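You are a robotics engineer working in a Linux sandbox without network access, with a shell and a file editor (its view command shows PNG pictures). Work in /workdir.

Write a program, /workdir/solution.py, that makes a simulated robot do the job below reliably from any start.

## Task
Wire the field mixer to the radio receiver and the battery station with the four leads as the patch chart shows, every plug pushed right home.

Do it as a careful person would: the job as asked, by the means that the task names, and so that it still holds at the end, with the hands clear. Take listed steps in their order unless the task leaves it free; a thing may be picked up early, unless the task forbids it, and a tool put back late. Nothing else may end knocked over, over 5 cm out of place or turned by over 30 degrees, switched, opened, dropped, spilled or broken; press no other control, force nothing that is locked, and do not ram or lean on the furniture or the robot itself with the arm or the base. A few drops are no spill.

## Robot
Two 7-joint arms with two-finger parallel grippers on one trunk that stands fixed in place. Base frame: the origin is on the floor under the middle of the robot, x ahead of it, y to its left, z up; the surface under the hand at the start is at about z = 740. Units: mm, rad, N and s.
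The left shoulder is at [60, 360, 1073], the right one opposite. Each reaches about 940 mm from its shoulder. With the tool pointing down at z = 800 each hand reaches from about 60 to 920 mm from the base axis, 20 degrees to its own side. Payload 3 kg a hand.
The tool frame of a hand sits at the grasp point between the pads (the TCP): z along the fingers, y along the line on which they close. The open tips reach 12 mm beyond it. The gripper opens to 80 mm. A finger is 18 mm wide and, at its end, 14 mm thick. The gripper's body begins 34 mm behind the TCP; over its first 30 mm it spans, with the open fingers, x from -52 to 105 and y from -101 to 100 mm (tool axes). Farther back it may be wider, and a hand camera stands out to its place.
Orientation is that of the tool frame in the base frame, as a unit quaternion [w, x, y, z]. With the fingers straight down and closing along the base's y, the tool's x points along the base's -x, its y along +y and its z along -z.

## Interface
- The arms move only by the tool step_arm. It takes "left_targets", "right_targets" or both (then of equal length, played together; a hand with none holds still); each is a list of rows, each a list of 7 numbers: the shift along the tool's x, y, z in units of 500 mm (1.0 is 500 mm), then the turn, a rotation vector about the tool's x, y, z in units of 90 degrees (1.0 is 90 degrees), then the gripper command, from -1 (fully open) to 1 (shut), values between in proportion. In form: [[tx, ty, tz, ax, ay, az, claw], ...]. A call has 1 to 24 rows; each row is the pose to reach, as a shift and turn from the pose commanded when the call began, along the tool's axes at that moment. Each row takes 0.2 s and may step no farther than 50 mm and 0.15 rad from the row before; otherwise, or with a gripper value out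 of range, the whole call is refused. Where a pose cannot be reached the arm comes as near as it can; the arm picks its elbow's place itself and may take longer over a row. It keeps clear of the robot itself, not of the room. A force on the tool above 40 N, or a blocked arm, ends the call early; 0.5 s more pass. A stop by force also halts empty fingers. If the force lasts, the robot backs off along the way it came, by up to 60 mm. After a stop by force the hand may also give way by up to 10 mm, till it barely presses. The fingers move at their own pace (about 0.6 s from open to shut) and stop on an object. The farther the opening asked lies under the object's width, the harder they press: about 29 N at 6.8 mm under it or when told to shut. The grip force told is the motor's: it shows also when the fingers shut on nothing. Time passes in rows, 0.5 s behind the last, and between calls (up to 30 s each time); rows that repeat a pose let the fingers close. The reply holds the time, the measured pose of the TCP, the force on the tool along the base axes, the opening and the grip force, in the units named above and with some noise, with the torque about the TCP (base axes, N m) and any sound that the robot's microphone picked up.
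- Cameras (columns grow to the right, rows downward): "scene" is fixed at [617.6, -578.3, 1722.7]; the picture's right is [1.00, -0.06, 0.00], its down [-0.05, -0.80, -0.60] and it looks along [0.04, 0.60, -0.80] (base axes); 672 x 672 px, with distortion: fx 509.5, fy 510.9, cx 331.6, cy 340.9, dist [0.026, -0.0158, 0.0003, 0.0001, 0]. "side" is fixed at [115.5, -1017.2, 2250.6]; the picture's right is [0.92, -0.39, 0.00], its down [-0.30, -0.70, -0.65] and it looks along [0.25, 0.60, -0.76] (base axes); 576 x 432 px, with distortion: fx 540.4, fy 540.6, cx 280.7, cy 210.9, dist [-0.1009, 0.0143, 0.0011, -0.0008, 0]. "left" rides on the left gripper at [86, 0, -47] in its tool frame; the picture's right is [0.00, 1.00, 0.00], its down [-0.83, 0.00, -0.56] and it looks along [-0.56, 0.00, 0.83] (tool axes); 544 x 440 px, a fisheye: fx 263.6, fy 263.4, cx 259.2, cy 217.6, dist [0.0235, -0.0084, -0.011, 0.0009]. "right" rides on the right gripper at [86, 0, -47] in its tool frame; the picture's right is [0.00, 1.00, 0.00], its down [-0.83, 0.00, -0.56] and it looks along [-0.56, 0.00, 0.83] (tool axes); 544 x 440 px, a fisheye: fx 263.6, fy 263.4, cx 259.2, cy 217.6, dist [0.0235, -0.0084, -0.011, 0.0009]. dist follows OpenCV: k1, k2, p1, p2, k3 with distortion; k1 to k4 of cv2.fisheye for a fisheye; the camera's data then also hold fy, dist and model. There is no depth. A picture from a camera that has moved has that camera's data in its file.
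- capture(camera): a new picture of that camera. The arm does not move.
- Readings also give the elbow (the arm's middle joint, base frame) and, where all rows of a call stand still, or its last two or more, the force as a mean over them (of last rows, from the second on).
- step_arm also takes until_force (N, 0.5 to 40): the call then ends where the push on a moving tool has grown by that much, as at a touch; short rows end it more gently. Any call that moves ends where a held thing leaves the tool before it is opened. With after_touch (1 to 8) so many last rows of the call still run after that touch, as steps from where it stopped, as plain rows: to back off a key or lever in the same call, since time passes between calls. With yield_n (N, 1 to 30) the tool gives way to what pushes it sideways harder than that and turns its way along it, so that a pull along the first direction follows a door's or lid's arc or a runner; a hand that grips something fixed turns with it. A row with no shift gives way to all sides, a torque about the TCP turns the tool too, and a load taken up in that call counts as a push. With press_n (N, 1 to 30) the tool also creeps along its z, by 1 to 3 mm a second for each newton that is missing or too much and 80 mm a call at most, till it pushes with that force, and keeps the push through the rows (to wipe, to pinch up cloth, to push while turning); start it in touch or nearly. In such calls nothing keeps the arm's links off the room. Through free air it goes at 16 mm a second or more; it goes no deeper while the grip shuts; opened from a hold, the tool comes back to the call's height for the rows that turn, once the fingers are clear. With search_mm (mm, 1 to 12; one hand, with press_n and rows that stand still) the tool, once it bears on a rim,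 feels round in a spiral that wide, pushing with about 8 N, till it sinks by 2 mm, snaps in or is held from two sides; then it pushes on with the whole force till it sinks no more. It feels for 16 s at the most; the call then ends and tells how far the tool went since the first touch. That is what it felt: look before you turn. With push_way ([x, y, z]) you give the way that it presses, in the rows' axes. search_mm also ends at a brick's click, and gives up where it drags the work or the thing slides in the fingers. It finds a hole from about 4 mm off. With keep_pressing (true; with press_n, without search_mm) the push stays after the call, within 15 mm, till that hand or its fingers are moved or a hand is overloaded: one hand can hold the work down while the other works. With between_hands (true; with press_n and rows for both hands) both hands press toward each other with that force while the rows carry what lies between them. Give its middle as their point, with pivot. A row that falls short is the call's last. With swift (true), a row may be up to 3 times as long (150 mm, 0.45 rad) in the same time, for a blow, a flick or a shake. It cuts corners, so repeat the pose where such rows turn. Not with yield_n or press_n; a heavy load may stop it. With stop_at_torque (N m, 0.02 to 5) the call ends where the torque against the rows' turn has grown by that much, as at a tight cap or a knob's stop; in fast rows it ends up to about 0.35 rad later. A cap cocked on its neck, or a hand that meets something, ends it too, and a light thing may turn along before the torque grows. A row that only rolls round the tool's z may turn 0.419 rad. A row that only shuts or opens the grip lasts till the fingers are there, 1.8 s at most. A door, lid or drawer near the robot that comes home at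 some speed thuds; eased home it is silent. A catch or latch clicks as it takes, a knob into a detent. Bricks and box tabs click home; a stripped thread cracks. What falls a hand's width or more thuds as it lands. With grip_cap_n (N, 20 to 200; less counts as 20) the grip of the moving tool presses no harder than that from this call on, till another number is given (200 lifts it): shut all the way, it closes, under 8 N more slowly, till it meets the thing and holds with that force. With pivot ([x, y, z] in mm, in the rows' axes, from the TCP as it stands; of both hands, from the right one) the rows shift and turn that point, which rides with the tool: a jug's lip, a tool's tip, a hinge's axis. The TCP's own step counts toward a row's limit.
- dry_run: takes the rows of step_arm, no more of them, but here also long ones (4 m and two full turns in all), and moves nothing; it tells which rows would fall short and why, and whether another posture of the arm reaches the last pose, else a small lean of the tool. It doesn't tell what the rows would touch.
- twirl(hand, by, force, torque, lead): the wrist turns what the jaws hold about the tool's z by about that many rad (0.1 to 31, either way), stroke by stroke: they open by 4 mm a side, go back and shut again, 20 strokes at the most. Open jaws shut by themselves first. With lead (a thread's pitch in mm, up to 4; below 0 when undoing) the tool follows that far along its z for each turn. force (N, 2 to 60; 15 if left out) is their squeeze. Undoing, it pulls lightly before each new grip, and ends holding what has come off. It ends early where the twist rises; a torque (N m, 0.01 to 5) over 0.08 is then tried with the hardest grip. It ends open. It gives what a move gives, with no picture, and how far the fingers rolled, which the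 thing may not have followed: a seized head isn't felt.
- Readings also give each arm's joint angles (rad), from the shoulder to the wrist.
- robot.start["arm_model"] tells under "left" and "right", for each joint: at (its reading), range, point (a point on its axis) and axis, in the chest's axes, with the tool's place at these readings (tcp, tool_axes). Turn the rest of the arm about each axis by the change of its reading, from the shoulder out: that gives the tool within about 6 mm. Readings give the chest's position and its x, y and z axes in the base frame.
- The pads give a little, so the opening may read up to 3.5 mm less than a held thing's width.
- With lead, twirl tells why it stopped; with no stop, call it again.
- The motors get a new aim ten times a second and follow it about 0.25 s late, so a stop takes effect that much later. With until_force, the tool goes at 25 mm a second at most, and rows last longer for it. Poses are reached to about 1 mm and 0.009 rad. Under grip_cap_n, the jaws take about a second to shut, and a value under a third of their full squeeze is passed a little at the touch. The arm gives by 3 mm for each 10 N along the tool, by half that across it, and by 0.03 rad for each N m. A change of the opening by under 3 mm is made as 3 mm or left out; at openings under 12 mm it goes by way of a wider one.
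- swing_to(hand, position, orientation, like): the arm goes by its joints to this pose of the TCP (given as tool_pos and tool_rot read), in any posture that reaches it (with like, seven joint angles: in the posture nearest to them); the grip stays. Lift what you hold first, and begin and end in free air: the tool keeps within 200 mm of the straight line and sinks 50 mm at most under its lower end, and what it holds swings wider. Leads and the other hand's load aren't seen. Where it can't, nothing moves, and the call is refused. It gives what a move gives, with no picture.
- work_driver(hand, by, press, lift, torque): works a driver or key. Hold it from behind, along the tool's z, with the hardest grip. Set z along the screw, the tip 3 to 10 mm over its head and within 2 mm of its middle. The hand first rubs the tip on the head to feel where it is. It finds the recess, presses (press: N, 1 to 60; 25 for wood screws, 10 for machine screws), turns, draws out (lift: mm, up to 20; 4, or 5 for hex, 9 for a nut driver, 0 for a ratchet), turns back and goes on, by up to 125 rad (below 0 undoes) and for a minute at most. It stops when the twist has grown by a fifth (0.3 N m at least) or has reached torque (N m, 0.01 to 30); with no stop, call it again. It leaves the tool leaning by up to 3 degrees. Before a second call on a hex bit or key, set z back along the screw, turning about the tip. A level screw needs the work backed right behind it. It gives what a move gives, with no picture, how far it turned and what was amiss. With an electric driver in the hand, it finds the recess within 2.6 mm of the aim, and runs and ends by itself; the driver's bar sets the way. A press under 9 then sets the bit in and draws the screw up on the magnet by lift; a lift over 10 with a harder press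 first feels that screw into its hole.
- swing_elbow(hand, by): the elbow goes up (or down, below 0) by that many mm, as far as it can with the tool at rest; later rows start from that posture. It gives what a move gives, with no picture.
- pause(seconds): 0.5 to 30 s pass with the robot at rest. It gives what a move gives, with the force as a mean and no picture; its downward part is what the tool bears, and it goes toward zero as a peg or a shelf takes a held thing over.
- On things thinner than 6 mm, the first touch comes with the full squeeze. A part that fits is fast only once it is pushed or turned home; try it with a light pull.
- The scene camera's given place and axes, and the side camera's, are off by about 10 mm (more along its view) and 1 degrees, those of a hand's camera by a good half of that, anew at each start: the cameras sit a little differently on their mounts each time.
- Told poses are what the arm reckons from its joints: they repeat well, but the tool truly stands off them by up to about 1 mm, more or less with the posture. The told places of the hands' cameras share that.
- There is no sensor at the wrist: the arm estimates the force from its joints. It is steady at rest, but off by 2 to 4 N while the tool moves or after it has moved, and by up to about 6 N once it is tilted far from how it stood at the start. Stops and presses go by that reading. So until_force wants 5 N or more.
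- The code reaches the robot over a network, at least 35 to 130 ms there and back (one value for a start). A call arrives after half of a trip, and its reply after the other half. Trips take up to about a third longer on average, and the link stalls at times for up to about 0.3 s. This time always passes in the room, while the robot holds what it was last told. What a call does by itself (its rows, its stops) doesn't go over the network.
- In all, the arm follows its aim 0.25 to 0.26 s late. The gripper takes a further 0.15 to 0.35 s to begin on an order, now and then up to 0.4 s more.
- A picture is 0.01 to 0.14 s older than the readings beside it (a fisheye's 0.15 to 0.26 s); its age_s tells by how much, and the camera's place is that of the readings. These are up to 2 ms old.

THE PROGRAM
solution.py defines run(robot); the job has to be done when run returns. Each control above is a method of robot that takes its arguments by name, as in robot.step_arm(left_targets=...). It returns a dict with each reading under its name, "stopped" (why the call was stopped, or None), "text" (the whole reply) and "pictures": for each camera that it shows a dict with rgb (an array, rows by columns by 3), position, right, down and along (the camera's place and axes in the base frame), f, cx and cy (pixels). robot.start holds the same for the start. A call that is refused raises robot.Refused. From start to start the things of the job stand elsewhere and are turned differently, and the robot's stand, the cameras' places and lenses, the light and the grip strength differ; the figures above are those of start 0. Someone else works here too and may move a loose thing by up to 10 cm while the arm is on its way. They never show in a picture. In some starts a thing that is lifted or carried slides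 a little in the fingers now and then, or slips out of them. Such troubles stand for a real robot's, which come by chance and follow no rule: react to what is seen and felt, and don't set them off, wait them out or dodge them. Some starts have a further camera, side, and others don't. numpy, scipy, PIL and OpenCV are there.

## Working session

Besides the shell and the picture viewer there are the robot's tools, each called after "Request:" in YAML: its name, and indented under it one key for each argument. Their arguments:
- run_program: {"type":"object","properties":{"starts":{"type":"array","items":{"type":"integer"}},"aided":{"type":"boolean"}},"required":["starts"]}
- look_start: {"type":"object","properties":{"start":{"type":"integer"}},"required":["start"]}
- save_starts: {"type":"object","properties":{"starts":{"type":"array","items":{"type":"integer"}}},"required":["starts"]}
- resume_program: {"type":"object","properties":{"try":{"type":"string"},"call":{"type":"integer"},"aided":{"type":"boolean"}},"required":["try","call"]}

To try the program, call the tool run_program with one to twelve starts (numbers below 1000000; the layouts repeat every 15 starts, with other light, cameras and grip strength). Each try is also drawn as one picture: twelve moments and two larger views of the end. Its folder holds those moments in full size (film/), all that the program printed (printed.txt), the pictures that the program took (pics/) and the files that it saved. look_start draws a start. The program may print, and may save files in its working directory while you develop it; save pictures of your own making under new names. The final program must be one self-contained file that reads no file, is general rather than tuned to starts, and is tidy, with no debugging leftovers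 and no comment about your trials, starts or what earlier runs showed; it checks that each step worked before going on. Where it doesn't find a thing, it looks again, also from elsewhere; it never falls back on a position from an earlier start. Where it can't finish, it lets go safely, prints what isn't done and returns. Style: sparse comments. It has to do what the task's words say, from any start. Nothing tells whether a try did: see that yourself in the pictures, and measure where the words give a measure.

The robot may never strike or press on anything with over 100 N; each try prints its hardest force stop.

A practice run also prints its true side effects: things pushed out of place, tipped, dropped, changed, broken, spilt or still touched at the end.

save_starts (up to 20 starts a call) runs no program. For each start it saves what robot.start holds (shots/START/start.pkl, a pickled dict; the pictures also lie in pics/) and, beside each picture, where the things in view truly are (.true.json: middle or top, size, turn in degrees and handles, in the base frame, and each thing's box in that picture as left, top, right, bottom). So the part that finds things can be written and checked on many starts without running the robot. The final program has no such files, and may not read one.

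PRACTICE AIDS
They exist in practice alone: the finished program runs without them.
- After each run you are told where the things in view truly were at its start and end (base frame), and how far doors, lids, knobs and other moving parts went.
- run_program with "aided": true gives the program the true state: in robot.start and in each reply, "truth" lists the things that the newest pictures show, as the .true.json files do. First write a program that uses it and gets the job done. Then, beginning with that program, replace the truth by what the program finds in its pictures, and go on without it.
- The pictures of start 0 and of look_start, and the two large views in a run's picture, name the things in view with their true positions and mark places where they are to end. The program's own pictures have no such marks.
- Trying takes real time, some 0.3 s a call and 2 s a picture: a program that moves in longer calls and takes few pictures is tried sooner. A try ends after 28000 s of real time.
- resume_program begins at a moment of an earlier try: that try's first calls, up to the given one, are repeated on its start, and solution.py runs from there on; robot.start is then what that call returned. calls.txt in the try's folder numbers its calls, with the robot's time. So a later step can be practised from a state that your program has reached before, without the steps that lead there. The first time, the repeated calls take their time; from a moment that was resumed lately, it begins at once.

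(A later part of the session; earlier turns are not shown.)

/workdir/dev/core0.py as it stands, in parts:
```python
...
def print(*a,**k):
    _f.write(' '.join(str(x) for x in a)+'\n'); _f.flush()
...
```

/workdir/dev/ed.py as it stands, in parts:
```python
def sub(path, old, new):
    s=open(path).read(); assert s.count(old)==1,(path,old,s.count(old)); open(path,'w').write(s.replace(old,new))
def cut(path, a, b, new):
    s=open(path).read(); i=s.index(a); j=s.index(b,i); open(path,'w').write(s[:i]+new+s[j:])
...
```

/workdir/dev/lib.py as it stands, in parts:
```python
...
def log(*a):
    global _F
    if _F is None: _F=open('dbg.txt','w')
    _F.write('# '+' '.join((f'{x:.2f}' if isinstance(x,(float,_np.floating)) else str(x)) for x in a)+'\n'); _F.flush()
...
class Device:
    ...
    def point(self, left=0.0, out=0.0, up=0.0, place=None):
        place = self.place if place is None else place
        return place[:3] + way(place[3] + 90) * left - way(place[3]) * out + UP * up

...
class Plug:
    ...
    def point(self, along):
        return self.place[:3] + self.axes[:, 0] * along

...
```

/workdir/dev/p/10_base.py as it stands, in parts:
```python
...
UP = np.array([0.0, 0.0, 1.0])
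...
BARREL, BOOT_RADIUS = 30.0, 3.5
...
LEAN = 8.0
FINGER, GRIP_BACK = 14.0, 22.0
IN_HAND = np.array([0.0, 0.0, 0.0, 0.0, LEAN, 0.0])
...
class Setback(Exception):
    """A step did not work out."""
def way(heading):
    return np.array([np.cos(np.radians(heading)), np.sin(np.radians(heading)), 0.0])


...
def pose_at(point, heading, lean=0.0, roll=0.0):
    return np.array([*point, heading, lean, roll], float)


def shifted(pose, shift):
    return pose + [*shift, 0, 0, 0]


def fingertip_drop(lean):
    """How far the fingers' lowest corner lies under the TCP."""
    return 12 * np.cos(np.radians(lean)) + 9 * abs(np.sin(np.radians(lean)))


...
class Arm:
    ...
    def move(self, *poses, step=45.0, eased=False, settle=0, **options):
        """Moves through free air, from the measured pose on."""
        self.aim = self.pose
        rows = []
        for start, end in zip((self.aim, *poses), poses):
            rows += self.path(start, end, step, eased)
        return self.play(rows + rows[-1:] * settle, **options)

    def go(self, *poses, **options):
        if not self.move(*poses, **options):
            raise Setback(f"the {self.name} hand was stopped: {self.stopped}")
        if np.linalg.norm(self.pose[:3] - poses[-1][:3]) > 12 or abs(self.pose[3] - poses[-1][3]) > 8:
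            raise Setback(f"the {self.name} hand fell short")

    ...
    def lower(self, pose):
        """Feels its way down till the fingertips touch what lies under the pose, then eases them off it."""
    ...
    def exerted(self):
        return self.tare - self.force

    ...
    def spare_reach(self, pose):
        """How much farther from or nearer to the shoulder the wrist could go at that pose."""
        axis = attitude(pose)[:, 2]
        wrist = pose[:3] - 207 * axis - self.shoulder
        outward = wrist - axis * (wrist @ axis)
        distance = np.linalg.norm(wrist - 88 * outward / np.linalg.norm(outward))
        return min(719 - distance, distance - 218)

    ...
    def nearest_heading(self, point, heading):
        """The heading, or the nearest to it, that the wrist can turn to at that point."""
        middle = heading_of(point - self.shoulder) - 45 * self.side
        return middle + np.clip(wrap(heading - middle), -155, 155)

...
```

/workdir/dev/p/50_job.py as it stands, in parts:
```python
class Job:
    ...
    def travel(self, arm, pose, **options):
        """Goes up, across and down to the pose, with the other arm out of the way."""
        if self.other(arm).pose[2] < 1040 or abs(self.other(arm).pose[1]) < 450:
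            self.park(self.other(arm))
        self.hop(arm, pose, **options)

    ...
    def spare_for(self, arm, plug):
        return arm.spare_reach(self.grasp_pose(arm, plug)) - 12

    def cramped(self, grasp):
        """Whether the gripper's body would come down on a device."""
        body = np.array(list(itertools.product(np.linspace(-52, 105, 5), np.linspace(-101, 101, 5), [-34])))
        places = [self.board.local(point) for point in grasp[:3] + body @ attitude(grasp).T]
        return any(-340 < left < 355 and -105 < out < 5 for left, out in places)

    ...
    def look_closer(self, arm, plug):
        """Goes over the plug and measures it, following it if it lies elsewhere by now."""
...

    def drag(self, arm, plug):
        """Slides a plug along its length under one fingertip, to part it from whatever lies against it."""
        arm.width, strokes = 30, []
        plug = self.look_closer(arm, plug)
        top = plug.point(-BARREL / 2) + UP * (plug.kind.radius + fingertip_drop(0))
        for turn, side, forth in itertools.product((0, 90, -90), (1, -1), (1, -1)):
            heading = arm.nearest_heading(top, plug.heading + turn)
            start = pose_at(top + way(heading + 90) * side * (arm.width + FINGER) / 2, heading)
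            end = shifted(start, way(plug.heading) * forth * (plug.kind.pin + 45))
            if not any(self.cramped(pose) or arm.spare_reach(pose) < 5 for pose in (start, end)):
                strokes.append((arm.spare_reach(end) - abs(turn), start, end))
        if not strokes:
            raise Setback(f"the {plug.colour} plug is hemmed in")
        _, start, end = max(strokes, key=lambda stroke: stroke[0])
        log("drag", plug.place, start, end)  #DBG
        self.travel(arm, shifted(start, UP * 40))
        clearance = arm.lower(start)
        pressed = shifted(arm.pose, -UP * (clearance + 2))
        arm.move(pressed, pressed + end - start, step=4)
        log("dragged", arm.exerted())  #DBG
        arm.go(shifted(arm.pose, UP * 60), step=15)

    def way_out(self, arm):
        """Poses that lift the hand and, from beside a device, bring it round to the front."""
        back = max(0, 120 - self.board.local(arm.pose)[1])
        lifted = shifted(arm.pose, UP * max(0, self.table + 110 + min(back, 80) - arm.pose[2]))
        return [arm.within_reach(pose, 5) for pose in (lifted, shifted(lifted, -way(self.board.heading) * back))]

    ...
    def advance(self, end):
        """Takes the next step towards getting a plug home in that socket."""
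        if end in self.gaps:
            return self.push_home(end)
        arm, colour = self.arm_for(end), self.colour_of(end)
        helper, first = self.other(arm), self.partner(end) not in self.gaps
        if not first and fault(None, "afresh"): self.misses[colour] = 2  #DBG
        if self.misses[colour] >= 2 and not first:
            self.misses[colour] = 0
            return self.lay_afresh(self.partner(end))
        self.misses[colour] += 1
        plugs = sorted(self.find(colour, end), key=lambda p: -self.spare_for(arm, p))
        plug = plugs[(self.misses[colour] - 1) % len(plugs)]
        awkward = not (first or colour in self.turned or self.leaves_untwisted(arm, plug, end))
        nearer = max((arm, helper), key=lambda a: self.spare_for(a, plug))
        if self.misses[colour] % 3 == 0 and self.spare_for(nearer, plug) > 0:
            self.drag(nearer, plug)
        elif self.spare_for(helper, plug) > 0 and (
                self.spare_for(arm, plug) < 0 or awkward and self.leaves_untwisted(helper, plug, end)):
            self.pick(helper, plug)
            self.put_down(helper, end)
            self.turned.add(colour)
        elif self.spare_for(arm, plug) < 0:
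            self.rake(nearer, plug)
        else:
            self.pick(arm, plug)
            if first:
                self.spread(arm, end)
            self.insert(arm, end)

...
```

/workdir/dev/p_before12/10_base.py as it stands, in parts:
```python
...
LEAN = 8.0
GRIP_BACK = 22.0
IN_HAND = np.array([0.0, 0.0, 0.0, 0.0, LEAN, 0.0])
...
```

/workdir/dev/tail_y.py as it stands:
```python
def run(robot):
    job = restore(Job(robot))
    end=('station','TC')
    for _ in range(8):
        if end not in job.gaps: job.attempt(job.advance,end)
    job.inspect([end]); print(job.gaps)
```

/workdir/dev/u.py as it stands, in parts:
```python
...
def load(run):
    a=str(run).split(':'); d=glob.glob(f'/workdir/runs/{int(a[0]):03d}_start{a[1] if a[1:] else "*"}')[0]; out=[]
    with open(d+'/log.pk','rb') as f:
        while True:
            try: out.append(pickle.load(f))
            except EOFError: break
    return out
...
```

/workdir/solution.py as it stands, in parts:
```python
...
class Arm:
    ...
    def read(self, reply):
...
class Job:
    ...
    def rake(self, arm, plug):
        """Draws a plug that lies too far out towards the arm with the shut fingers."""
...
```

```bash
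cd /workdir/dev; grep '^#' ../runs/051_start520220/dbg.txt | grep -v 'push down' | cut -c1-220 | head -90; python -c "
from u import *
L=load(51); print([(i,e['tag']) for i,e in enumerate(L)])"
```

```text
# ===== advance [('station', 'TC')] call 175
# pic 0 find yellow right
# plugs yellow [(array([ 818., -159.,  746.,   56.]), 0.86)]
# pic 1 above right
# plugs yellow [(array([ 817., -160.,  746.,   56.]), 0.86), (array([ 823., -178.,  746.,   66.]), 0.81)]
# closer [ 816.02 -160.97  745.87   57.54    0.  ] 0.91 False []
# SETBACK something is under the right hand's fingers
# pic 2 setback scene
# ===== advance [('station', 'TC')] call 187
# pic 3 find yellow right
# plugs yellow [(array([ 816., -160.,  746.,   56.]), 0.85)]
# pic 4 above right
# plugs yellow [(array([ 817., -160.,  746.,   56.]), 0.85), (array([ 823., -177.,  746.,   66.]), 0.8)]
# closer [ 815.96 -161.04  745.87   57.74    0.  ] 0.91 False []
# SETBACK something is under the right hand's fingers
# pic 5 setback scene
# ===== advance [('station', 'TC')] call 200
# pic 6 find yellow right
# plugs yellow [(array([ 817., -159.,  746.,   56.]), 0.87)]
# pic 7 above right
# plugs yellow [(array([ 816., -159.,  746.,   58.]), 0.87), (array([ 824., -177.,  746.,   66.]), 0.82)]
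# closer [ 816.17 -160.91  745.87   57.3     0.  ] 0.91 False []
# drag [ 816.17 -160.91  745.87   57.3     0.  ] [ 826.58 -185.41  763.87   57.3     0.      0.  ] [ 794.71 -235.06  763.87   57.3     0.      0.  ]
# lower -0.17 [ 0.02 -0.19  0.63 -0.07 -0.    0.  ] [-0.4 -0.3  0.3] 
# dragged [ 0.7 -0.3  1.1]
# ===== advance [('station', 'TC')] call 218
# pic 8 find yellow right
# plugs yellow [(array([ 823., -176.,  746.,   68.]), 0.88), (array([ 806., -177.,  746.,   56.]), 0.84)]
# pic 9 above right
# plugs yellow [(array([ 823., -175.,  746.,   68.]), 0.91), (array([ 804., -177.,  746.,   58.]), 0.84)]
# closer [ 822.22 -177.38  745.87   66.81   -0.  ] 0.94 False []
# SETBACK something is under the right hand's fingers
# pic 10 setback scene
# ===== advance [('station', 'TC')] call 231
# pic 11 find yellow right
# plugs yellow [(array([ 824., -176.,  746.,   66.]), 0.9), (array([ 805., -176.,  746.,   56.]), 0.86)]
# pic 12 above right
# plugs yellow [(array([ 824., -176.,  746.,   66.]), 0.95), (array([ 804., -177.,  746.,   58.]), 0.84)]
# closer [ 805.63 -179.23  745.87   52.86   -0.  ] 0.94 False []
# SETBACK something is under the right hand's fingers
# pic 13 setback scene
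# ===== advance [('station', 'TC')] call 244
# pic 14 find yellow right
# plugs yellow [(array([ 823., -178.,  746.,   66.]), 0.92), (array([ 805., -177.,  746.,   56.]), 0.88)]
# pic 15 above right
# plugs yellow [(array([ 823., -177.,  746.,   66.]), 0.95), (array([ 805., -176.,  746.,   58.]), 0.88)]
# closer [ 822.42 -178.87  745.87   65.68   -0.  ] 0.97 False []
# drag [ 822.42 -178.87  745.87   65.68   -0.  ] [ 796.19 -183.48  763.87   65.68    0.      0.  ] [ 771.89 -237.25  763.87   65.68    0.      0.  ]
# lower -0.37 [ 0.21  0.18  0.73 -0.43 -0.1   0.06] [ 0.3 -0.8 -0.8] 
# dragged [ 0.5 -0.5  0.9]
# ===== advance [('station', 'TC')] call 263
# pic 16 find yellow right
# plugs yellow [(array([ 806., -178.,  746.,   56.]), 1.03), (array([ 817., -200.,  746.,   66.]), 1.02)]
# pic 17 above right
# plugs yellow [(array([ 816., -200.,  746.,   68.]), 1.02), (array([ 805., -179.,  746.,   56.]), 1.0)]
# closer [ 804.29 -179.84  745.87   55.98    0.  ] 0.94 False []
# SETBACK something is under the right hand's fingers
# pic 18 setback scene
# ===== advance [('station', 'TC')] call 276
# pic 19 find yellow right
# plugs yellow [(array([ 805., -178.,  746.,   56.]), 1.02), (array([ 817., -199.,  746.,   66.]), 1.02)]
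# pic 20 above right
# plugs yellow [(array([ 817., -199.,  746.,   68.]), 1.01), (array([ 806., -177.,  746.,   56.]), 1.0)]
# closer [ 816.   -200.84  745.87   67.77    0.  ] 0.97 False []
# lower 9.60 [-1.28  0.3  10.4   0.26 -0.18 -0.3 ] [ 1.4  0.4 -1.3] 
# held0 [22.38  0.   -7.94  0.    0.  ] 0.00 50.59
# SETBACK the yellow plug is not in the fingers
# pic 21 setback scene
# pic 22 check right
# gap yellow 6.97 share 0.26 contrast -0.00 true []
# dev [678.21  15.4  789.77  -3.25] 2 []
# pic 23 panel right
# pic 24 check right
# gap yellow 7.37 share 0.18 contrast -0.00 true []
# dev [678.59  15.03 789.74  -3.3 ] 2 []
[(0, 'find yellow'), (1, 'above'), (2, 'setback'), (3, 'find yellow'), (4, 'above'), (5, 'setback'), (6, 'find yellow'), (7, 'above'), (8, 'find yellow'), (9, 'above'), (10, 'setback'), (11, 'find yellow'), (12, 'above'), (13, 'setback'), (14, 'find yellow'), (15, 'above'), (16, 'find yellow'), (17, 'above'), (18, 'setback'), (19, 'find yellow'), (20, 'above'), (21, 'setback'), (22, 'check'), (23, 'panel'), (24, 'check')]
```

```bash
cd /workdir/dev; python u.py 51 0.9 3 1 9 17 20 2 21
```

```text
(no output)
```

View /workdir/dev/a.png

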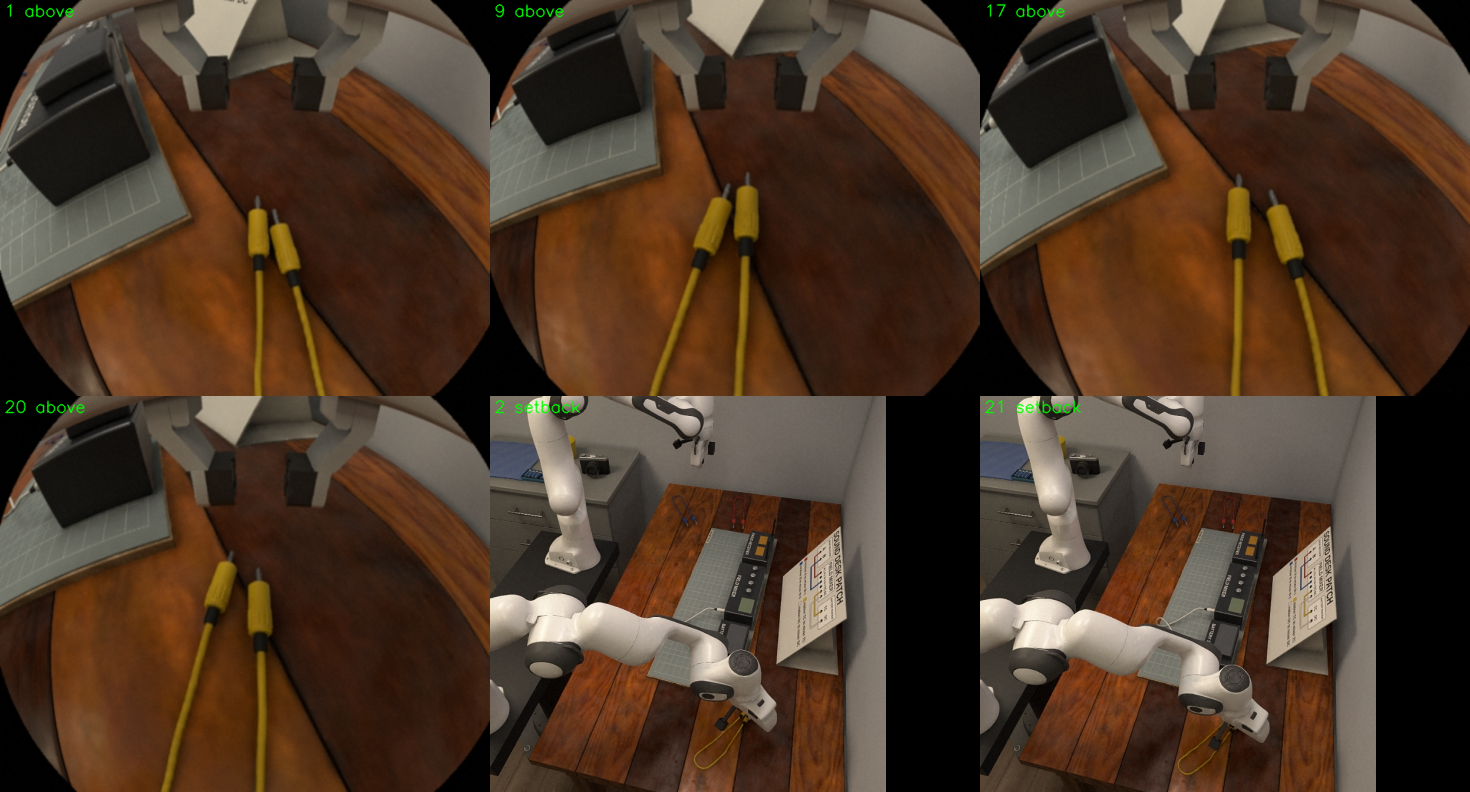

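```bash
cd /workdir/dev; cat ed.py | head -20; cat > e13.py <<'EOF'
from ed import *
cut(J,'    def drag(self, arm, plug):','    def way_out(self, arm):','''    def drag(self, arm, plug):
        """Slides a plug along its length under the shut fingertips, to part it from whatever lies against it."""
        arm.width, strokes = 0, []
        plug = self.look_closer(arm, plug)
        top = plug.point(-BARREL / 2) + UP * (plug.kind.radius + fingertip_drop(0))
        for turn, along in itertools.product((90, -90), (way(plug.heading), -way(plug.heading))):
            heading = arm.nearest_heading(top, plug.heading + turn)
            strokes.append([pose_at(top + along * distance, heading) for distance in (-20, 75)])
        strokes = [s for s in strokes if not any(self.cramped(pose) or arm.spare_reach(pose) < 5 for pose in s)]
        if not strokes:
            raise Setback(f"the {plug.colour} plug is hemmed in")
        start, end = max(strokes, key=lambda stroke: arm.spare_reach(stroke[1]))
        log("drag", plug.place, start, end)  #DBG
        self.travel(arm, shifted(start, UP * 40))
        clearance = arm.lower(start)
        pressed = shifted(arm.pose, -UP * (clearance + 1.5))
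        arm.move(pressed, pressed + end - start, step=4)
        log("dragged", arm.exerted())  #DBG
        arm.go(shifted(arm.pose, UP * 60), step=15)

''')
sub(J,'''        if self.misses[colour] % 3 == 0 and self.spare_for(nearer, plug) > 0:
            self.drag(nearer, plug)
''','''        if self.misses[colour] % 3 == 0 and self.spare_for(arm, plugs[0]) > 0:
            self.drag(arm, plugs[0])
''')
sub(B,'FINGER, GRIP_BACK = 14.0, 22.0','GRIP_BACK = 22.0')
EOF
python e13.py; grep -n "def way_out" -A3 p/50_job.py; python build.py; python build.py debug 50:520220 175 tail_y.py
```

```text
def sub(path, old, new):
    s=open(path).read(); assert s.count(old)==1,(path,old,s.count(old)); open(path,'w').write(s.replace(old,new))
def cut(path, a, b, new):
    s=open(path).read(); i=s.index(a); j=s.index(b,i); open(path,'w').write(s[:i]+new+s[j:])
D,B,R,C,P,J=['/workdir/dev/p/'+n+'.py' for n in('00_dbg','10_base','20_rings','30_chart','40_plugs','50_job')]
255:    def way_out(self, arm):
256-        """Poses that lift the hand and, from beside a device, bring it round to the front."""
257-        back = max(0, 120 - self.board.local(arm.pose)[1])
258-        lifted = shifted(arm.pose, UP * max(0, self.table + 110 + min(back, 80) - arm.pose[2]))
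```

Request:
resume_program:
  try: "050_start520220"
  call: 175

```text
start 520220: the program ran to its end; ended at 517 s after 155 calls; force stops 1, the hardest at 40 N; side effects: none; picture: runs/052_start520220/film.png
truly, at the start (base frame, mm): red lead middle [628.0, 865.0, 743.0]; red plug middle [624.0, 732.0, 747.0], turned 6.0 degrees; red plug middle [665.0, 738.0, 747.0], turned 6.0 degrees; blue lead middle [360.0, 817.0, 743.0]; blue plug middle [412.0, 694.0, 747.0], turned 31.0 degrees; blue plug middle [447.0, 717.0, 747.0], turned 31.0 degrees; yellow lead middle [804.0, -308.0, 744.0]; yellow plug middle [820.0, -188.0, 746.0], turned 163.0 degrees; yellow plug middle [862.0, -193.0, 746.0], turned 162.0 degrees; white lead middle [748.0, -323.0, 743.0]; white plug middle [730.0, -197.0, 746.0], turned 2.0 degrees; white plug middle [772.0, -206.0, 746.0], turned -1.0 degrees; work board middle [656.0, 267.0, 745.0], turned -93.0 degrees; battery station middle [726.0, 13.0, 797.0], turned -93.0 degrees
truly, at the end (base frame, mm): red lead middle [628.0, 865.0, 743.0]; red plug middle [624.0, 732.0, 747.0], turned 6.0 degrees; red plug middle [665.0, 738.0, 747.0], turned 6.0 degrees; blue lead middle [360.0, 817.0, 743.0]; blue plug middle [412.0, 694.0, 747.0], turned 31.0 degrees; blue plug middle [447.0, 717.0, 747.0], turned 31.0 degrees; yellow lead middle [317.0, 65.0, 743.0]; yellow plug middle [360.0, 188.0, 746.0], turned 146.0 degrees; yellow plug middle [441.0, 100.0, 747.0], turned -105.0 degrees; white lead middle [566.0, 82.0, 776.0]; white plug middle [661.0, -19.0, 791.0], turned -103.0 degrees; white plug middle [671.0, 166.0, 790.0], turned 86.0 degrees; battery station middle [727.0, 13.0, 797.0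], turned -93.0 degrees; work board middle [656.0, 267.0, 745.0], turned -93.0 degrees; field mixer middle [741.0, 262.0, 793.0], turned -93.0 degrees; patch chart middle [970.0, 231.0, 873.0], turned -88.0 degrees
Setback: something is under the right hand's fingers.
Setback: something is under the right hand's fingers.
Setback: something is under the right hand's fingers.
Setback: the yellow plug is not in the fingers.
Setback: something is under the right hand's fingers.
Setback: the yellow plug has slid in the fingers.
{('station', 'DC'): 0.0, ('mixer', 'DC'): 0.0}
```

```bash
cd /workdir/dev; cp final_2.py ../solution.py; grep '^#' ../runs/052_start520220/dbg.txt | grep -v 'push down\|# pic' | cut -c1-200 | head -70; grep -n "stopped\|force" ../runs/052_start520220/dbg.txt | cut -c1-260 | head -8; python -c "
from u import *
L=load(52); print([(i,e['tag']) for i,e in enumerate(L)])"
```

```text
# ===== advance [('station', 'TC')] call 175
# plugs yellow [(array([ 817., -159.,  746.,   56.]), 0.85)]
# plugs yellow [(array([ 816., -159.,  746.,   58.]), 0.86), (array([ 823., -177.,  746.,   66.]), 0.81)]
# closer [ 815.94 -160.97  745.87   57.86    0.  ] 0.97 False []
# SETBACK something is under the right hand's fingers
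# ===== advance [('station', 'TC')] call 187
# plugs yellow [(array([ 817., -159.,  746.,   56.]), 0.85)]
# plugs yellow [(array([ 816., -159.,  746.,   58.]), 0.85), (array([ 822., -177.,  746.,   68.]), 0.8)]
# closer [ 816.02 -161.23  745.87   57.26    0.  ] 0.97 False []
# SETBACK something is under the right hand's fingers
# ===== advance [('station', 'TC')] call 200
# plugs yellow [(array([ 817., -160.,  746.,   56.]), 0.87)]
# plugs yellow [(array([ 816., -159.,  746.,   58.]), 0.87), (array([ 824., -176.,  746.,   66.]), 0.81)]
# closer [ 815.95 -160.95  745.87   57.55    0.  ] 0.88 False []
# drag [ 815.95 -160.95  745.87   57.55    0.  ] [ 818.63 -156.73  763.87  147.55    0.      0.  ] [ 767.66 -236.9   763.87  147.55    0.      0.  ]
# lower -0.37 [-0.23  0.23  1.03 -0.07  0.08  0.14] [-1.2 -0.2  0.1] 
# dragged [0.  1.4 2.1]
# ===== advance [('station', 'TC')] call 219
# plugs yellow [(array([ 822., -180.,  746.,   64.]), 0.9), (array([ 801., -188.,  746.,   52.]), 0.85)]
# plugs yellow [(array([ 822., -180.,  746.,   64.]), 0.92), (array([ 799., -188.,  746.,   54.]), 0.86)]
# closer [ 820.83 -181.55  745.87   63.69    0.  ] 1.00 False []
# SETBACK something is under the right hand's fingers
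# ===== advance [('station', 'TC')] call 232
# plugs yellow [(array([ 823., -181.,  746.,   64.]), 0.93), (array([ 800., -187.,  746.,   54.]), 0.88)]
# plugs yellow [(array([ 822., -179.,  746.,   64.]), 0.96), (array([ 799., -185.,  746.,   56.]), 0.84)]
# closer [ 800.5  -189.18  745.87   49.88   -0.  ] 0.94 False []
# lower 6.40 [ 0.08  0.1   7.5  -0.2   0.26  0.09] [-0.1 -0.1 -0.6] 
# held0 [21.3   0.   -8.24  0.    0.  ] 0.00 74.56
# SETBACK the yellow plug is not in the fingers
# ===== advance [('station', 'TC')] call 247
# plugs yellow [(array([ 819., -180.,  746.,   66.]), 0.86), (array([ 800., -188.,  746.,   52.]), 0.83)]
# plugs yellow [(array([ 820., -179.,  746.,   66.]), 0.87)]
# closer [ 818.16 -181.14  745.87   65.29   -0.  ] 0.94 True []
# plugs yellow [(array([ 819., -179.,  746.,   66.]), 0.88)]
# closer [ 818.29 -181.09  745.87   65.46   -0.  ] 0.97 False []
# drag [ 818.29 -181.09  745.87   65.46   -0.  ] [ 820.37 -176.54  763.87  155.46    0.      0.  ] [ 780.92 -262.96  763.87  155.46    0.      0.  ]
# lower -0.17 [ 0.13  0.04  0.93 -0.06 -0.11 -0.02] [-0.2  0.8 -1.1] 
# dragged [0.2 2.  0.4]
# ===== advance [('station', 'TC')] call 270
# plugs yellow [(array([ 798., -190.,  746.,   58.]), 1.04), (array([ 807., -215.,  746.,   70.]), 1.03)]
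# plugs yellow [(array([ 809., -213.,  746.,   68.]), 1.02), (array([ 799., -189.,  746.,   58.]), 1.0)]
# closer [ 797.62 -190.95  745.87   57.56    0.  ] 0.94 False []
# SETBACK something is under the right hand's fingers
# ===== advance [('station', 'TC')] call 283
# plugs yellow [(array([ 798., -189.,  746.,   58.]), 1.04), (array([ 808., -214.,  746.,   70.]), 1.03)]
# plugs yellow [(array([ 809., -213.,  746.,   70.]), 1.0), (array([ 799., -189.,  746.,   58.]), 1.0)]
# closer [ 808.39 -214.48  745.87   68.79    0.  ] 0.94 False []
# lower 6.50 [-0.03  0.29  6.7   0.1   0.34  0.4 ] [-0.1 -0.1  0.4] 
# held0 [21.83  0.   -7.34  0.    0.  ] 10.30 59.23
# laid [] [ 424.08  223.93 1239.87]
# dev [677.02  14.76 790.64  -3.01] 2 []
# held [ 23.01   0.55 -14.94   0.73   1.69] share 1.00 rise -7.19 tilt 0.69 10.30 []
# SETBACK the yellow plug has slid in the fingers
# gap yellow 5.43 share 0.12 contrast -0.00 true []
# dev [678.35  15.22 789.8   -3.15] 2 []
# gap yellow 7.06 share 0.21 contrast -0.00 true []
# dev [678.44  15.01 789.7   -3.22] 2 []
16:t 298.7 r [ 805.5  -180.1   764.8    58.09    8.2    -0.36] e[ 1.18 -0.55 -1.45] F[ 0.6  0.6 -0.6] op 26.0 q[9, 61, 6, 71, 1, 42, -47] ['stopped in row 5 (right hand): the force on the tool changed by as much as was asked; the commanded pose now l']
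17:t 299.9 r [ 805.   -179.8   764.8    57.97    8.32   -0.15] e[0.13 0.05 3.4 ] F[0.4 0.8 0.1] op 26.0 q[8, 61, 6, 71, 1, 43, -48] ['stopped in row 2 (right hand): the force on the tool changed by as much as was asked; the commanded pose now l']
34:t 314.4 r [ 804.7  -179.    764.8    57.3     8.16   -0.14] e[ 0.64  0.72 -1.7 ] F[-1.1 -1.5 -0.3] op 20.0 q[10, 61, 5, 71, 3, 43, -48] ['stopped in row 5 (right hand): the force on the tool changed by as much as was asked; the commanded pose now l']
35:t 315.6 r [ 804.9  -179.4   764.8    57.22    7.76    0.34] e[ 0.49 -0.03  3.4 ] F[-1.1 -2.3  0.8] op 20.0 q[10, 61, 5, 70, 3, 43, -47] ['stopped in row 2 (right hand): the force on the tool changed by as much as was asked; the commanded pose now l']
67:t 349.2 r [ 774.6  -224.5   763.5   147.37   -0.01   -0.36] e[-19.38 -29.59   0.05] F[-0.9 -0.8 -2. ] op 0.0 q[9, 56, 2, 79, -2, 45, -136] ['stopped in row 23 (right hand): the force on the tool passed its limit at 40 N (the readings are from after th']
82:t 365.2 r [ 812.   -201.8   764.9    64.03    7.79    0.13] e[ 0.96 -0.46 -2.15] F[-1.1 -0.1  0.4] op 20.0 q[7, 62, 5, 68, 2, 45, -56] ['stopped in row 5 (right hand): the force on the tool changed by as much as was asked; the commanded pose now l']
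83:t 366.4 r [ 811.6  -202.3   764.9    63.52    8.4     0.06] e[ 0.06 -0.76  3.45] F[-1.  -0.1  0.4] op 20.0 q[7, 62, 6, 69, 3, 44, -56] ['stopped in row 2 (right hand): the force on the tool changed by as much as was asked; the commanded pose now l']
158:t 440.3 r [ 786.1  -208.9   764.7    57.51    7.9    -0.15] e[ 0.09  0.81 -1.9 ] F[-0.2  0.7 -0.3] op 20.0 q[7, 56, 5, 80, 3, 39, -50] ['stopped in row 5 (right hand): the force on the tool changed by as much as was asked; the commanded pose now l']
[(0, 'find yellow'), (1, 'above'), (2, 'setback'), (3, 'find yellow'), (4, 'above'), (5, 'setback'), (6, 'find yellow'), (7, 'above'), (8, 'find yellow'), (9, 'above'), (10, 'setback'), (11, 'find yellow'), (12, 'above'), (13, 'setback'), (14, 'find yellow'), (15, 'above'), (16, 'above'), (17, 'find yellow'), (18, 'above'), (19, 'setback'), (20, 'find yellow'), (21, 'above'), (22, 'hang'), (23, 'laid'), (24, 'panel'), (25, 'aim'), (26, 'setback'), (27, 'check'), (28, 'panel'), (29, 'check')]
```

```bash
cd /workdir/dev; cat > e14.py <<'EOF'
from ed import *
sub(J,'for distance in (-20, 75)])','for distance in (-20, 50)])')
sub(J,'arm.move(pressed, pressed + end - start, step=4)','arm.move(pressed, pressed + end - start, step=4, until_force=15)')
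EOF
python e14.py; python build.py; python build.py debug 50:520220 150 tail_y.py
```

```text
(no output)
```

Request:
resume_program:
  try: "050_start520220"
  call: 150

```text
start 520220: the program ran to its end; ended at 329 s after 49 calls; force stops 0; side effects: none; picture: runs/053_start520220/film.png
truly, at the start (base frame, mm): red lead middle [628.0, 865.0, 743.0]; red plug middle [624.0, 732.0, 747.0], turned 6.0 degrees; red plug middle [665.0, 738.0, 747.0], turned 6.0 degrees; blue lead middle [360.0, 817.0, 743.0]; blue plug middle [412.0, 694.0, 747.0], turned 31.0 degrees; blue plug middle [447.0, 717.0, 747.0], turned 31.0 degrees; yellow lead middle [804.0, -308.0, 744.0]; yellow plug middle [820.0, -188.0, 746.0], turned 163.0 degrees; yellow plug middle [862.0, -193.0, 746.0], turned 162.0 degrees; white lead middle [748.0, -323.0, 743.0]; white plug middle [730.0, -197.0, 746.0], turned 2.0 degrees; white plug middle [772.0, -206.0, 746.0], turned -1.0 degrees; work board middle [656.0, 267.0, 745.0], turned -93.0 degrees; battery station middle [726.0, 13.0, 797.0], turned -93.0 degrees
truly, at the end (base frame, mm): red lead middle [628.0, 865.0, 743.0]; red plug middle [624.0, 732.0, 747.0], turned 6.0 degrees; red plug middle [665.0, 738.0, 747.0], turned 6.0 degrees; blue lead middle [360.0, 817.0, 743.0]; blue plug middle [412.0, 694.0, 747.0], turned 31.0 degrees; blue plug middle [447.0, 717.0, 747.0], turned 31.0 degrees; yellow lead middle [506.0, 56.0, 763.0]; yellow plug middle [668.0, 51.0, 791.0], turned -81.0 degrees; yellow plug middle [383.0, 159.0, 746.0], turned -126.0 degrees; white lead middle [569.0, 83.0, 775.0]; white plug middle [661.0, -18.0, 791.0], turned 2.0 degrees; white plug middle [671.0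, 166.0, 790.0], turned 86.0 degrees; battery station middle [728.0, 13.0, 797.0], turned -93.0 degrees; field mixer middle [741.0, 262.0, 793.0], turned -93.0 degrees; work board middle [656.0, 267.0, 745.0], turned -93.0 degrees; patch chart middle [970.0, 231.0, 873.0], turned -88.0 degrees
{('station', 'DC'): 0.0, ('mixer', 'DC'): 0.0, ('station', 'TC'): np.float64(0.34329433595667463)}
```

```bash
cd /workdir/dev; grep '^#' ../runs/053_start520220/dbg.txt | grep -v 'push down\|# pic' | cut -c1-170 | head -24; sed -i 's/range(8)/range(12)/' tail_y.py; python build.py debug 50:520220 175 tail_y.py
```

```text
# ===== advance [('station', 'TC')] call 150
# plugs yellow [(array([ 820., -158.,  746.,   52.]), 1.02), (array([ 871., -180.,  746.,   54.]), 1.02)]
# plugs yellow [(array([ 870., -182.,  746.,   52.]), 1.02), (array([ 818., -158.,  746.,   54.]), 1.01)]
# closer [ 818.26 -159.32  745.87   52.4     0.  ] 1.00 False []
# lower 0.10 [-0.24 -0.25  1.   -0.04  0.12 -0.02] [ 0.5 -0.4  0.1] 
# held0 [22.11  0.   -8.04  0.    0.  ] 10.80 47.51
# laid [] [ 438.42  216.88 1239.87]
# dev [677.4   14.94 790.2   -3.4 ] 2 []
# held [22.1   0.05 -7.75  0.07  1.85] share 0.88 rise 0.74 tilt 0.85 10.80 []
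# hole [679.83  50.19 790.12] [0.01 0.13 0.03] [677.69  15.13 790.09  -3.49]
# push 15.11 [-0.6  0.2  0.4] [-0.41  0.18 -0.44] 
# push 13.22 [-0.6  0.6  0.2] [ 0.19 -0.17 -0.34] 
# push 11.42 [ 3.8  1.6 -0.8] [ 0.88  0.08 -0.14] 
# push 10.33 [ 5.7  2.2 -1.2] [ 1.71 -0.47 -0.34] 
# push 7.85 [2.4 0.7 1.9] [ 0.59 -0.87 -0.15] 
# push 6.53 [ 7.3  2.2 -0.6] [ 1.62 -0.71 -0.05] 
# push 6.32 [8.1 0.7 1.3] [ 2.35 -0.98  0.04] 
# push 6.32 [7.8 0.3 1.2] [ 3.04 -1.15 -0.1 ] 
# push 5.72 [10.1  1.7 -0.6] [ 3.21 -1.56 -0.09] 
# push twist 4.51 [ 6.1 -0.3  0.9] [ 2.43 -1.62 -0.4 ] False 
# push twist 3.03 [ 6.5 -0.2  0.4] [ 2.47 -1.81 -0.4 ] False 
# push twist -0.11 [ 5.1 -1.5 -1.1] [ 1.02 -1.41 -0.6 ] True 
# push twist -0.40 [ 9.6 -3.1 -1.2] [ 2.24 -1.59 -0.59] False 
# twisted 4 -0.40 True
```

Request:
resume_program:
  try: "050_start520220"
  call: 175

```text
start 520220: the program ran to its end; ended at 564 s after 180 calls; force stops 0; side effects: none; picture: runs/054_start520220/film.png
truly, at the start (base frame, mm): red lead middle [628.0, 865.0, 743.0]; red plug middle [624.0, 732.0, 747.0], turned 6.0 degrees; red plug middle [665.0, 738.0, 747.0], turned 6.0 degrees; blue lead middle [360.0, 817.0, 743.0]; blue plug middle [412.0, 694.0, 747.0], turned 31.0 degrees; blue plug middle [447.0, 717.0, 747.0], turned 31.0 degrees; yellow lead middle [804.0, -308.0, 744.0]; yellow plug middle [820.0, -188.0, 746.0], turned 163.0 degrees; yellow plug middle [862.0, -193.0, 746.0], turned 162.0 degrees; white lead middle [748.0, -323.0, 743.0]; white plug middle [730.0, -197.0, 746.0], turned 2.0 degrees; white plug middle [772.0, -206.0, 746.0], turned -1.0 degrees; work board middle [656.0, 267.0, 745.0], turned -93.0 degrees; battery station middle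 [726.0, 13.0, 797.0], turned -93.0 degrees
truly, at the end (base frame, mm): red lead middle [628.0, 865.0, 743.0]; red plug middle [624.0, 732.0, 747.0], turned 6.0 degrees; red plug middle [665.0, 738.0, 747.0], turned 6.0 degrees; blue lead middle [360.0, 817.0, 743.0]; blue plug middle [412.0, 694.0, 747.0], turned 31.0 degrees; blue plug middle [447.0, 717.0, 747.0], turned 31.0 degrees; yellow lead middle [497.0, 18.0, 758.0]; yellow plug middle [376.0, 139.0, 746.0], turned 25.0 degrees; yellow plug middle [668.0, 51.0, 791.0], turned -90.0 degrees; white lead middle [568.0, 82.0, 775.0]; white plug middle [661.0, -18.0, 791.0], turned 4.0 degrees; white plug middle [671.0, 166.0, 790.0], turned 86.0 degrees; battery station middle [728.0, 13.0, 797.0], turned -93.0 degrees; field mixer middle [741.0, 262.0, 793.0], turned -93.0 degrees; work board middle [656.0, 267.0, 745.0], turned -93.0 degrees; patch chart middle [970.0, 231.0, 873.0], turned -88.0 degrees
Setback: something is under the right hand's fingers.
Setback: something is under the right hand's fingers.
Setback: something is under the right hand's fingers.
Setback: something is under the right hand's fingers.
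Setback: something is under the right hand's fingers.
Setback: the yellow plug has slid in the fingers.
{('station', 'DC'): 0.0, ('mixer', 'DC'): 0.0, ('station', 'TC'): np.float64(0.5490547311106994)}
```

```bash
cd /workdir/dev; python build.py final; cp ../solution.py final_3.py; cd ..; wc -l solution.py; grep -n "DBG\|log(\|outside(\|fault(\|open(\|pickle\|truth" solution.py; awk 'length>120' solution.py | wc -l; python -c "import ast,sys; ast.parse(open('solution.py').read()); import solution; print('ok')"; diff dev/final_2.py solution.py; python - <<'EOF'
import ast,re
src=open('/workdir/solution.py').read(); t=ast.parse(src)
names=[n.name for n in ast.walk(t) if isinstance(n,(ast.FunctionDef,ast.ClassDef))]+[x.id for n in t.body if isinstance(n,ast.Assign) for y in n.targets for x in ast.walk(y) if isinstance(x,ast.Name)]
print('unused:',[n for n in names if len(re.findall(r'\b'+n+r'\b',src))<2 and not n.startswith('__')])
EOF
python -c "print([(s,s%15) for s in (600005,611120,622235,633001,644102,655218,666004,677121,688237,699008,710109,721225)])"
```

```text
1171 solution.py
0
ok
753a754
>         """The hand takes a plug in line with it, or a little askew where that clears a device."""
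755,756c756,758
<         height = self.surface(point) + fingertip_drop(LEAN)
<         return pose_at([*point[:2], height], arm.nearest_heading(point, plug.heading), LEAN)
---
>         point[2] = self.surface(point) + fingertip_drop(LEAN)
>         poses = [pose_at(point, arm.nearest_heading(point, plug.heading + turn), LEAN) for turn in (0, 9, -9, 18, -18)]
>         return next((pose for pose in poses if not self.cramped(pose)), poses[0])
851a854,877
>     def drag(self, arm, plug):
>         """Slides a plug along its length under the shut fingertips, to part it from whatever lies against it."""
>         arm.width, strokes = 0, []
>         plug = self.look_closer(arm, plug)
>         top = plug.point(-BARREL / 2) + UP * (plug.kind.radius + fingertip_drop(0))
>         for turn, along in itertools.product((90, -90), (way(plug.heading), -way(plug.heading))):
>             heading = arm.nearest_heading(top, plug.heading + turn)
>             strokes.append([pose_at(top + along * distance, heading) for distance in (-20, 50)])
>         strokes = [s for s in strokes if not any(self.cramped(pose) or arm.spare_reach(pose) < 5 for pose in s)]
>         if not strokes:
>             raise Setback(f"the {plug.colour} plug is hemmed in")
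>         start, end = max(strokes, key=lambda stroke: arm.spare_reach(stroke[1]))
>         self.travel(arm, shifted(start, UP * 40))
>         clearance = arm.lower(start)
>         pressed = shifted(arm.pose, -UP * (clearance + 1.5))
>         arm.move(pressed, pressed + end - start, step=4, until_force=15)
>         arm.go(shifted(arm.pose, UP * 60), step=15)
> 
>     def way_out(self, arm):
>         """Poses that lift the hand and, from beside a device, bring it round to the front."""
>         back = max(0, 120 - self.board.local(arm.pose)[1])
>         lifted = shifted(arm.pose, UP * max(0, self.table + 110 + min(back, 80) - arm.pose[2]))
>         return [arm.within_reach(pose, 5) for pose in (lifted, shifted(lifted, -way(self.board.heading) * back))]
> 
875,876c901
<         lift = max(0, self.table + 110 - arm.pose[2])
<         arm.go(shifted(arm.pose, UP * lift), shifted(pose, UP * 95), step=25)
---
>         arm.go(*self.way_out(arm), shifted(pose, UP * 95), step=25)
894,895c919
<         arm.go(arm.within_reach(shifted(arm.pose, UP * max(0, self.table + 110 - arm.pose[2])), 5),
<                self.panel_pose(end), step=25, settle=2)
---
>         arm.go(*self.way_out(arm), self.panel_pose(end), step=25, settle=2)
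1066c1090,1093
<         if self.spare_for(helper, plug) > 0 and (
---
>         nearer = max((arm, helper), key=lambda a: self.spare_for(a, plug))
>         if self.misses[colour] % 3 == 0 and self.spare_for(arm, plugs[0]) > 0:
>             self.drag(arm, plugs[0])
>         elif self.spare_for(helper, plug) > 0 and (
1072c1099
<             self.rake(max((arm, helper), key=lambda a: self.spare_for(a, plug)), plug)
---
>             self.rake(nearer, plug)
unused: ['run']
[(600005, 5), (611120, 5), (622235, 5), (633001, 1), (644102, 2), (655218, 3), (666004, 4), (677121, 6), (688237, 7), (699008, 8), (710109, 9), (721225, 10)]
```

```bash
cd /workdir/dev; cat > e15.py <<'EOF'
from ed import *
sub(J,"        nearer = max((arm, helper), key=lambda a: self.spare_for(a, plug))\n","")
sub(J,"self.rake(nearer, plug)","self.rake(max((arm, helper), key=lambda a: self.spare_for(a, plug)), plug)")
EOF
python e15.py; python build.py; python build.py final; cp ../solution.py final_3.py; cd ..; python -c "import solution; print('ok')"; grep -c DBG solution.py; rm -rf __pycache__
```

```text
ok
0
```

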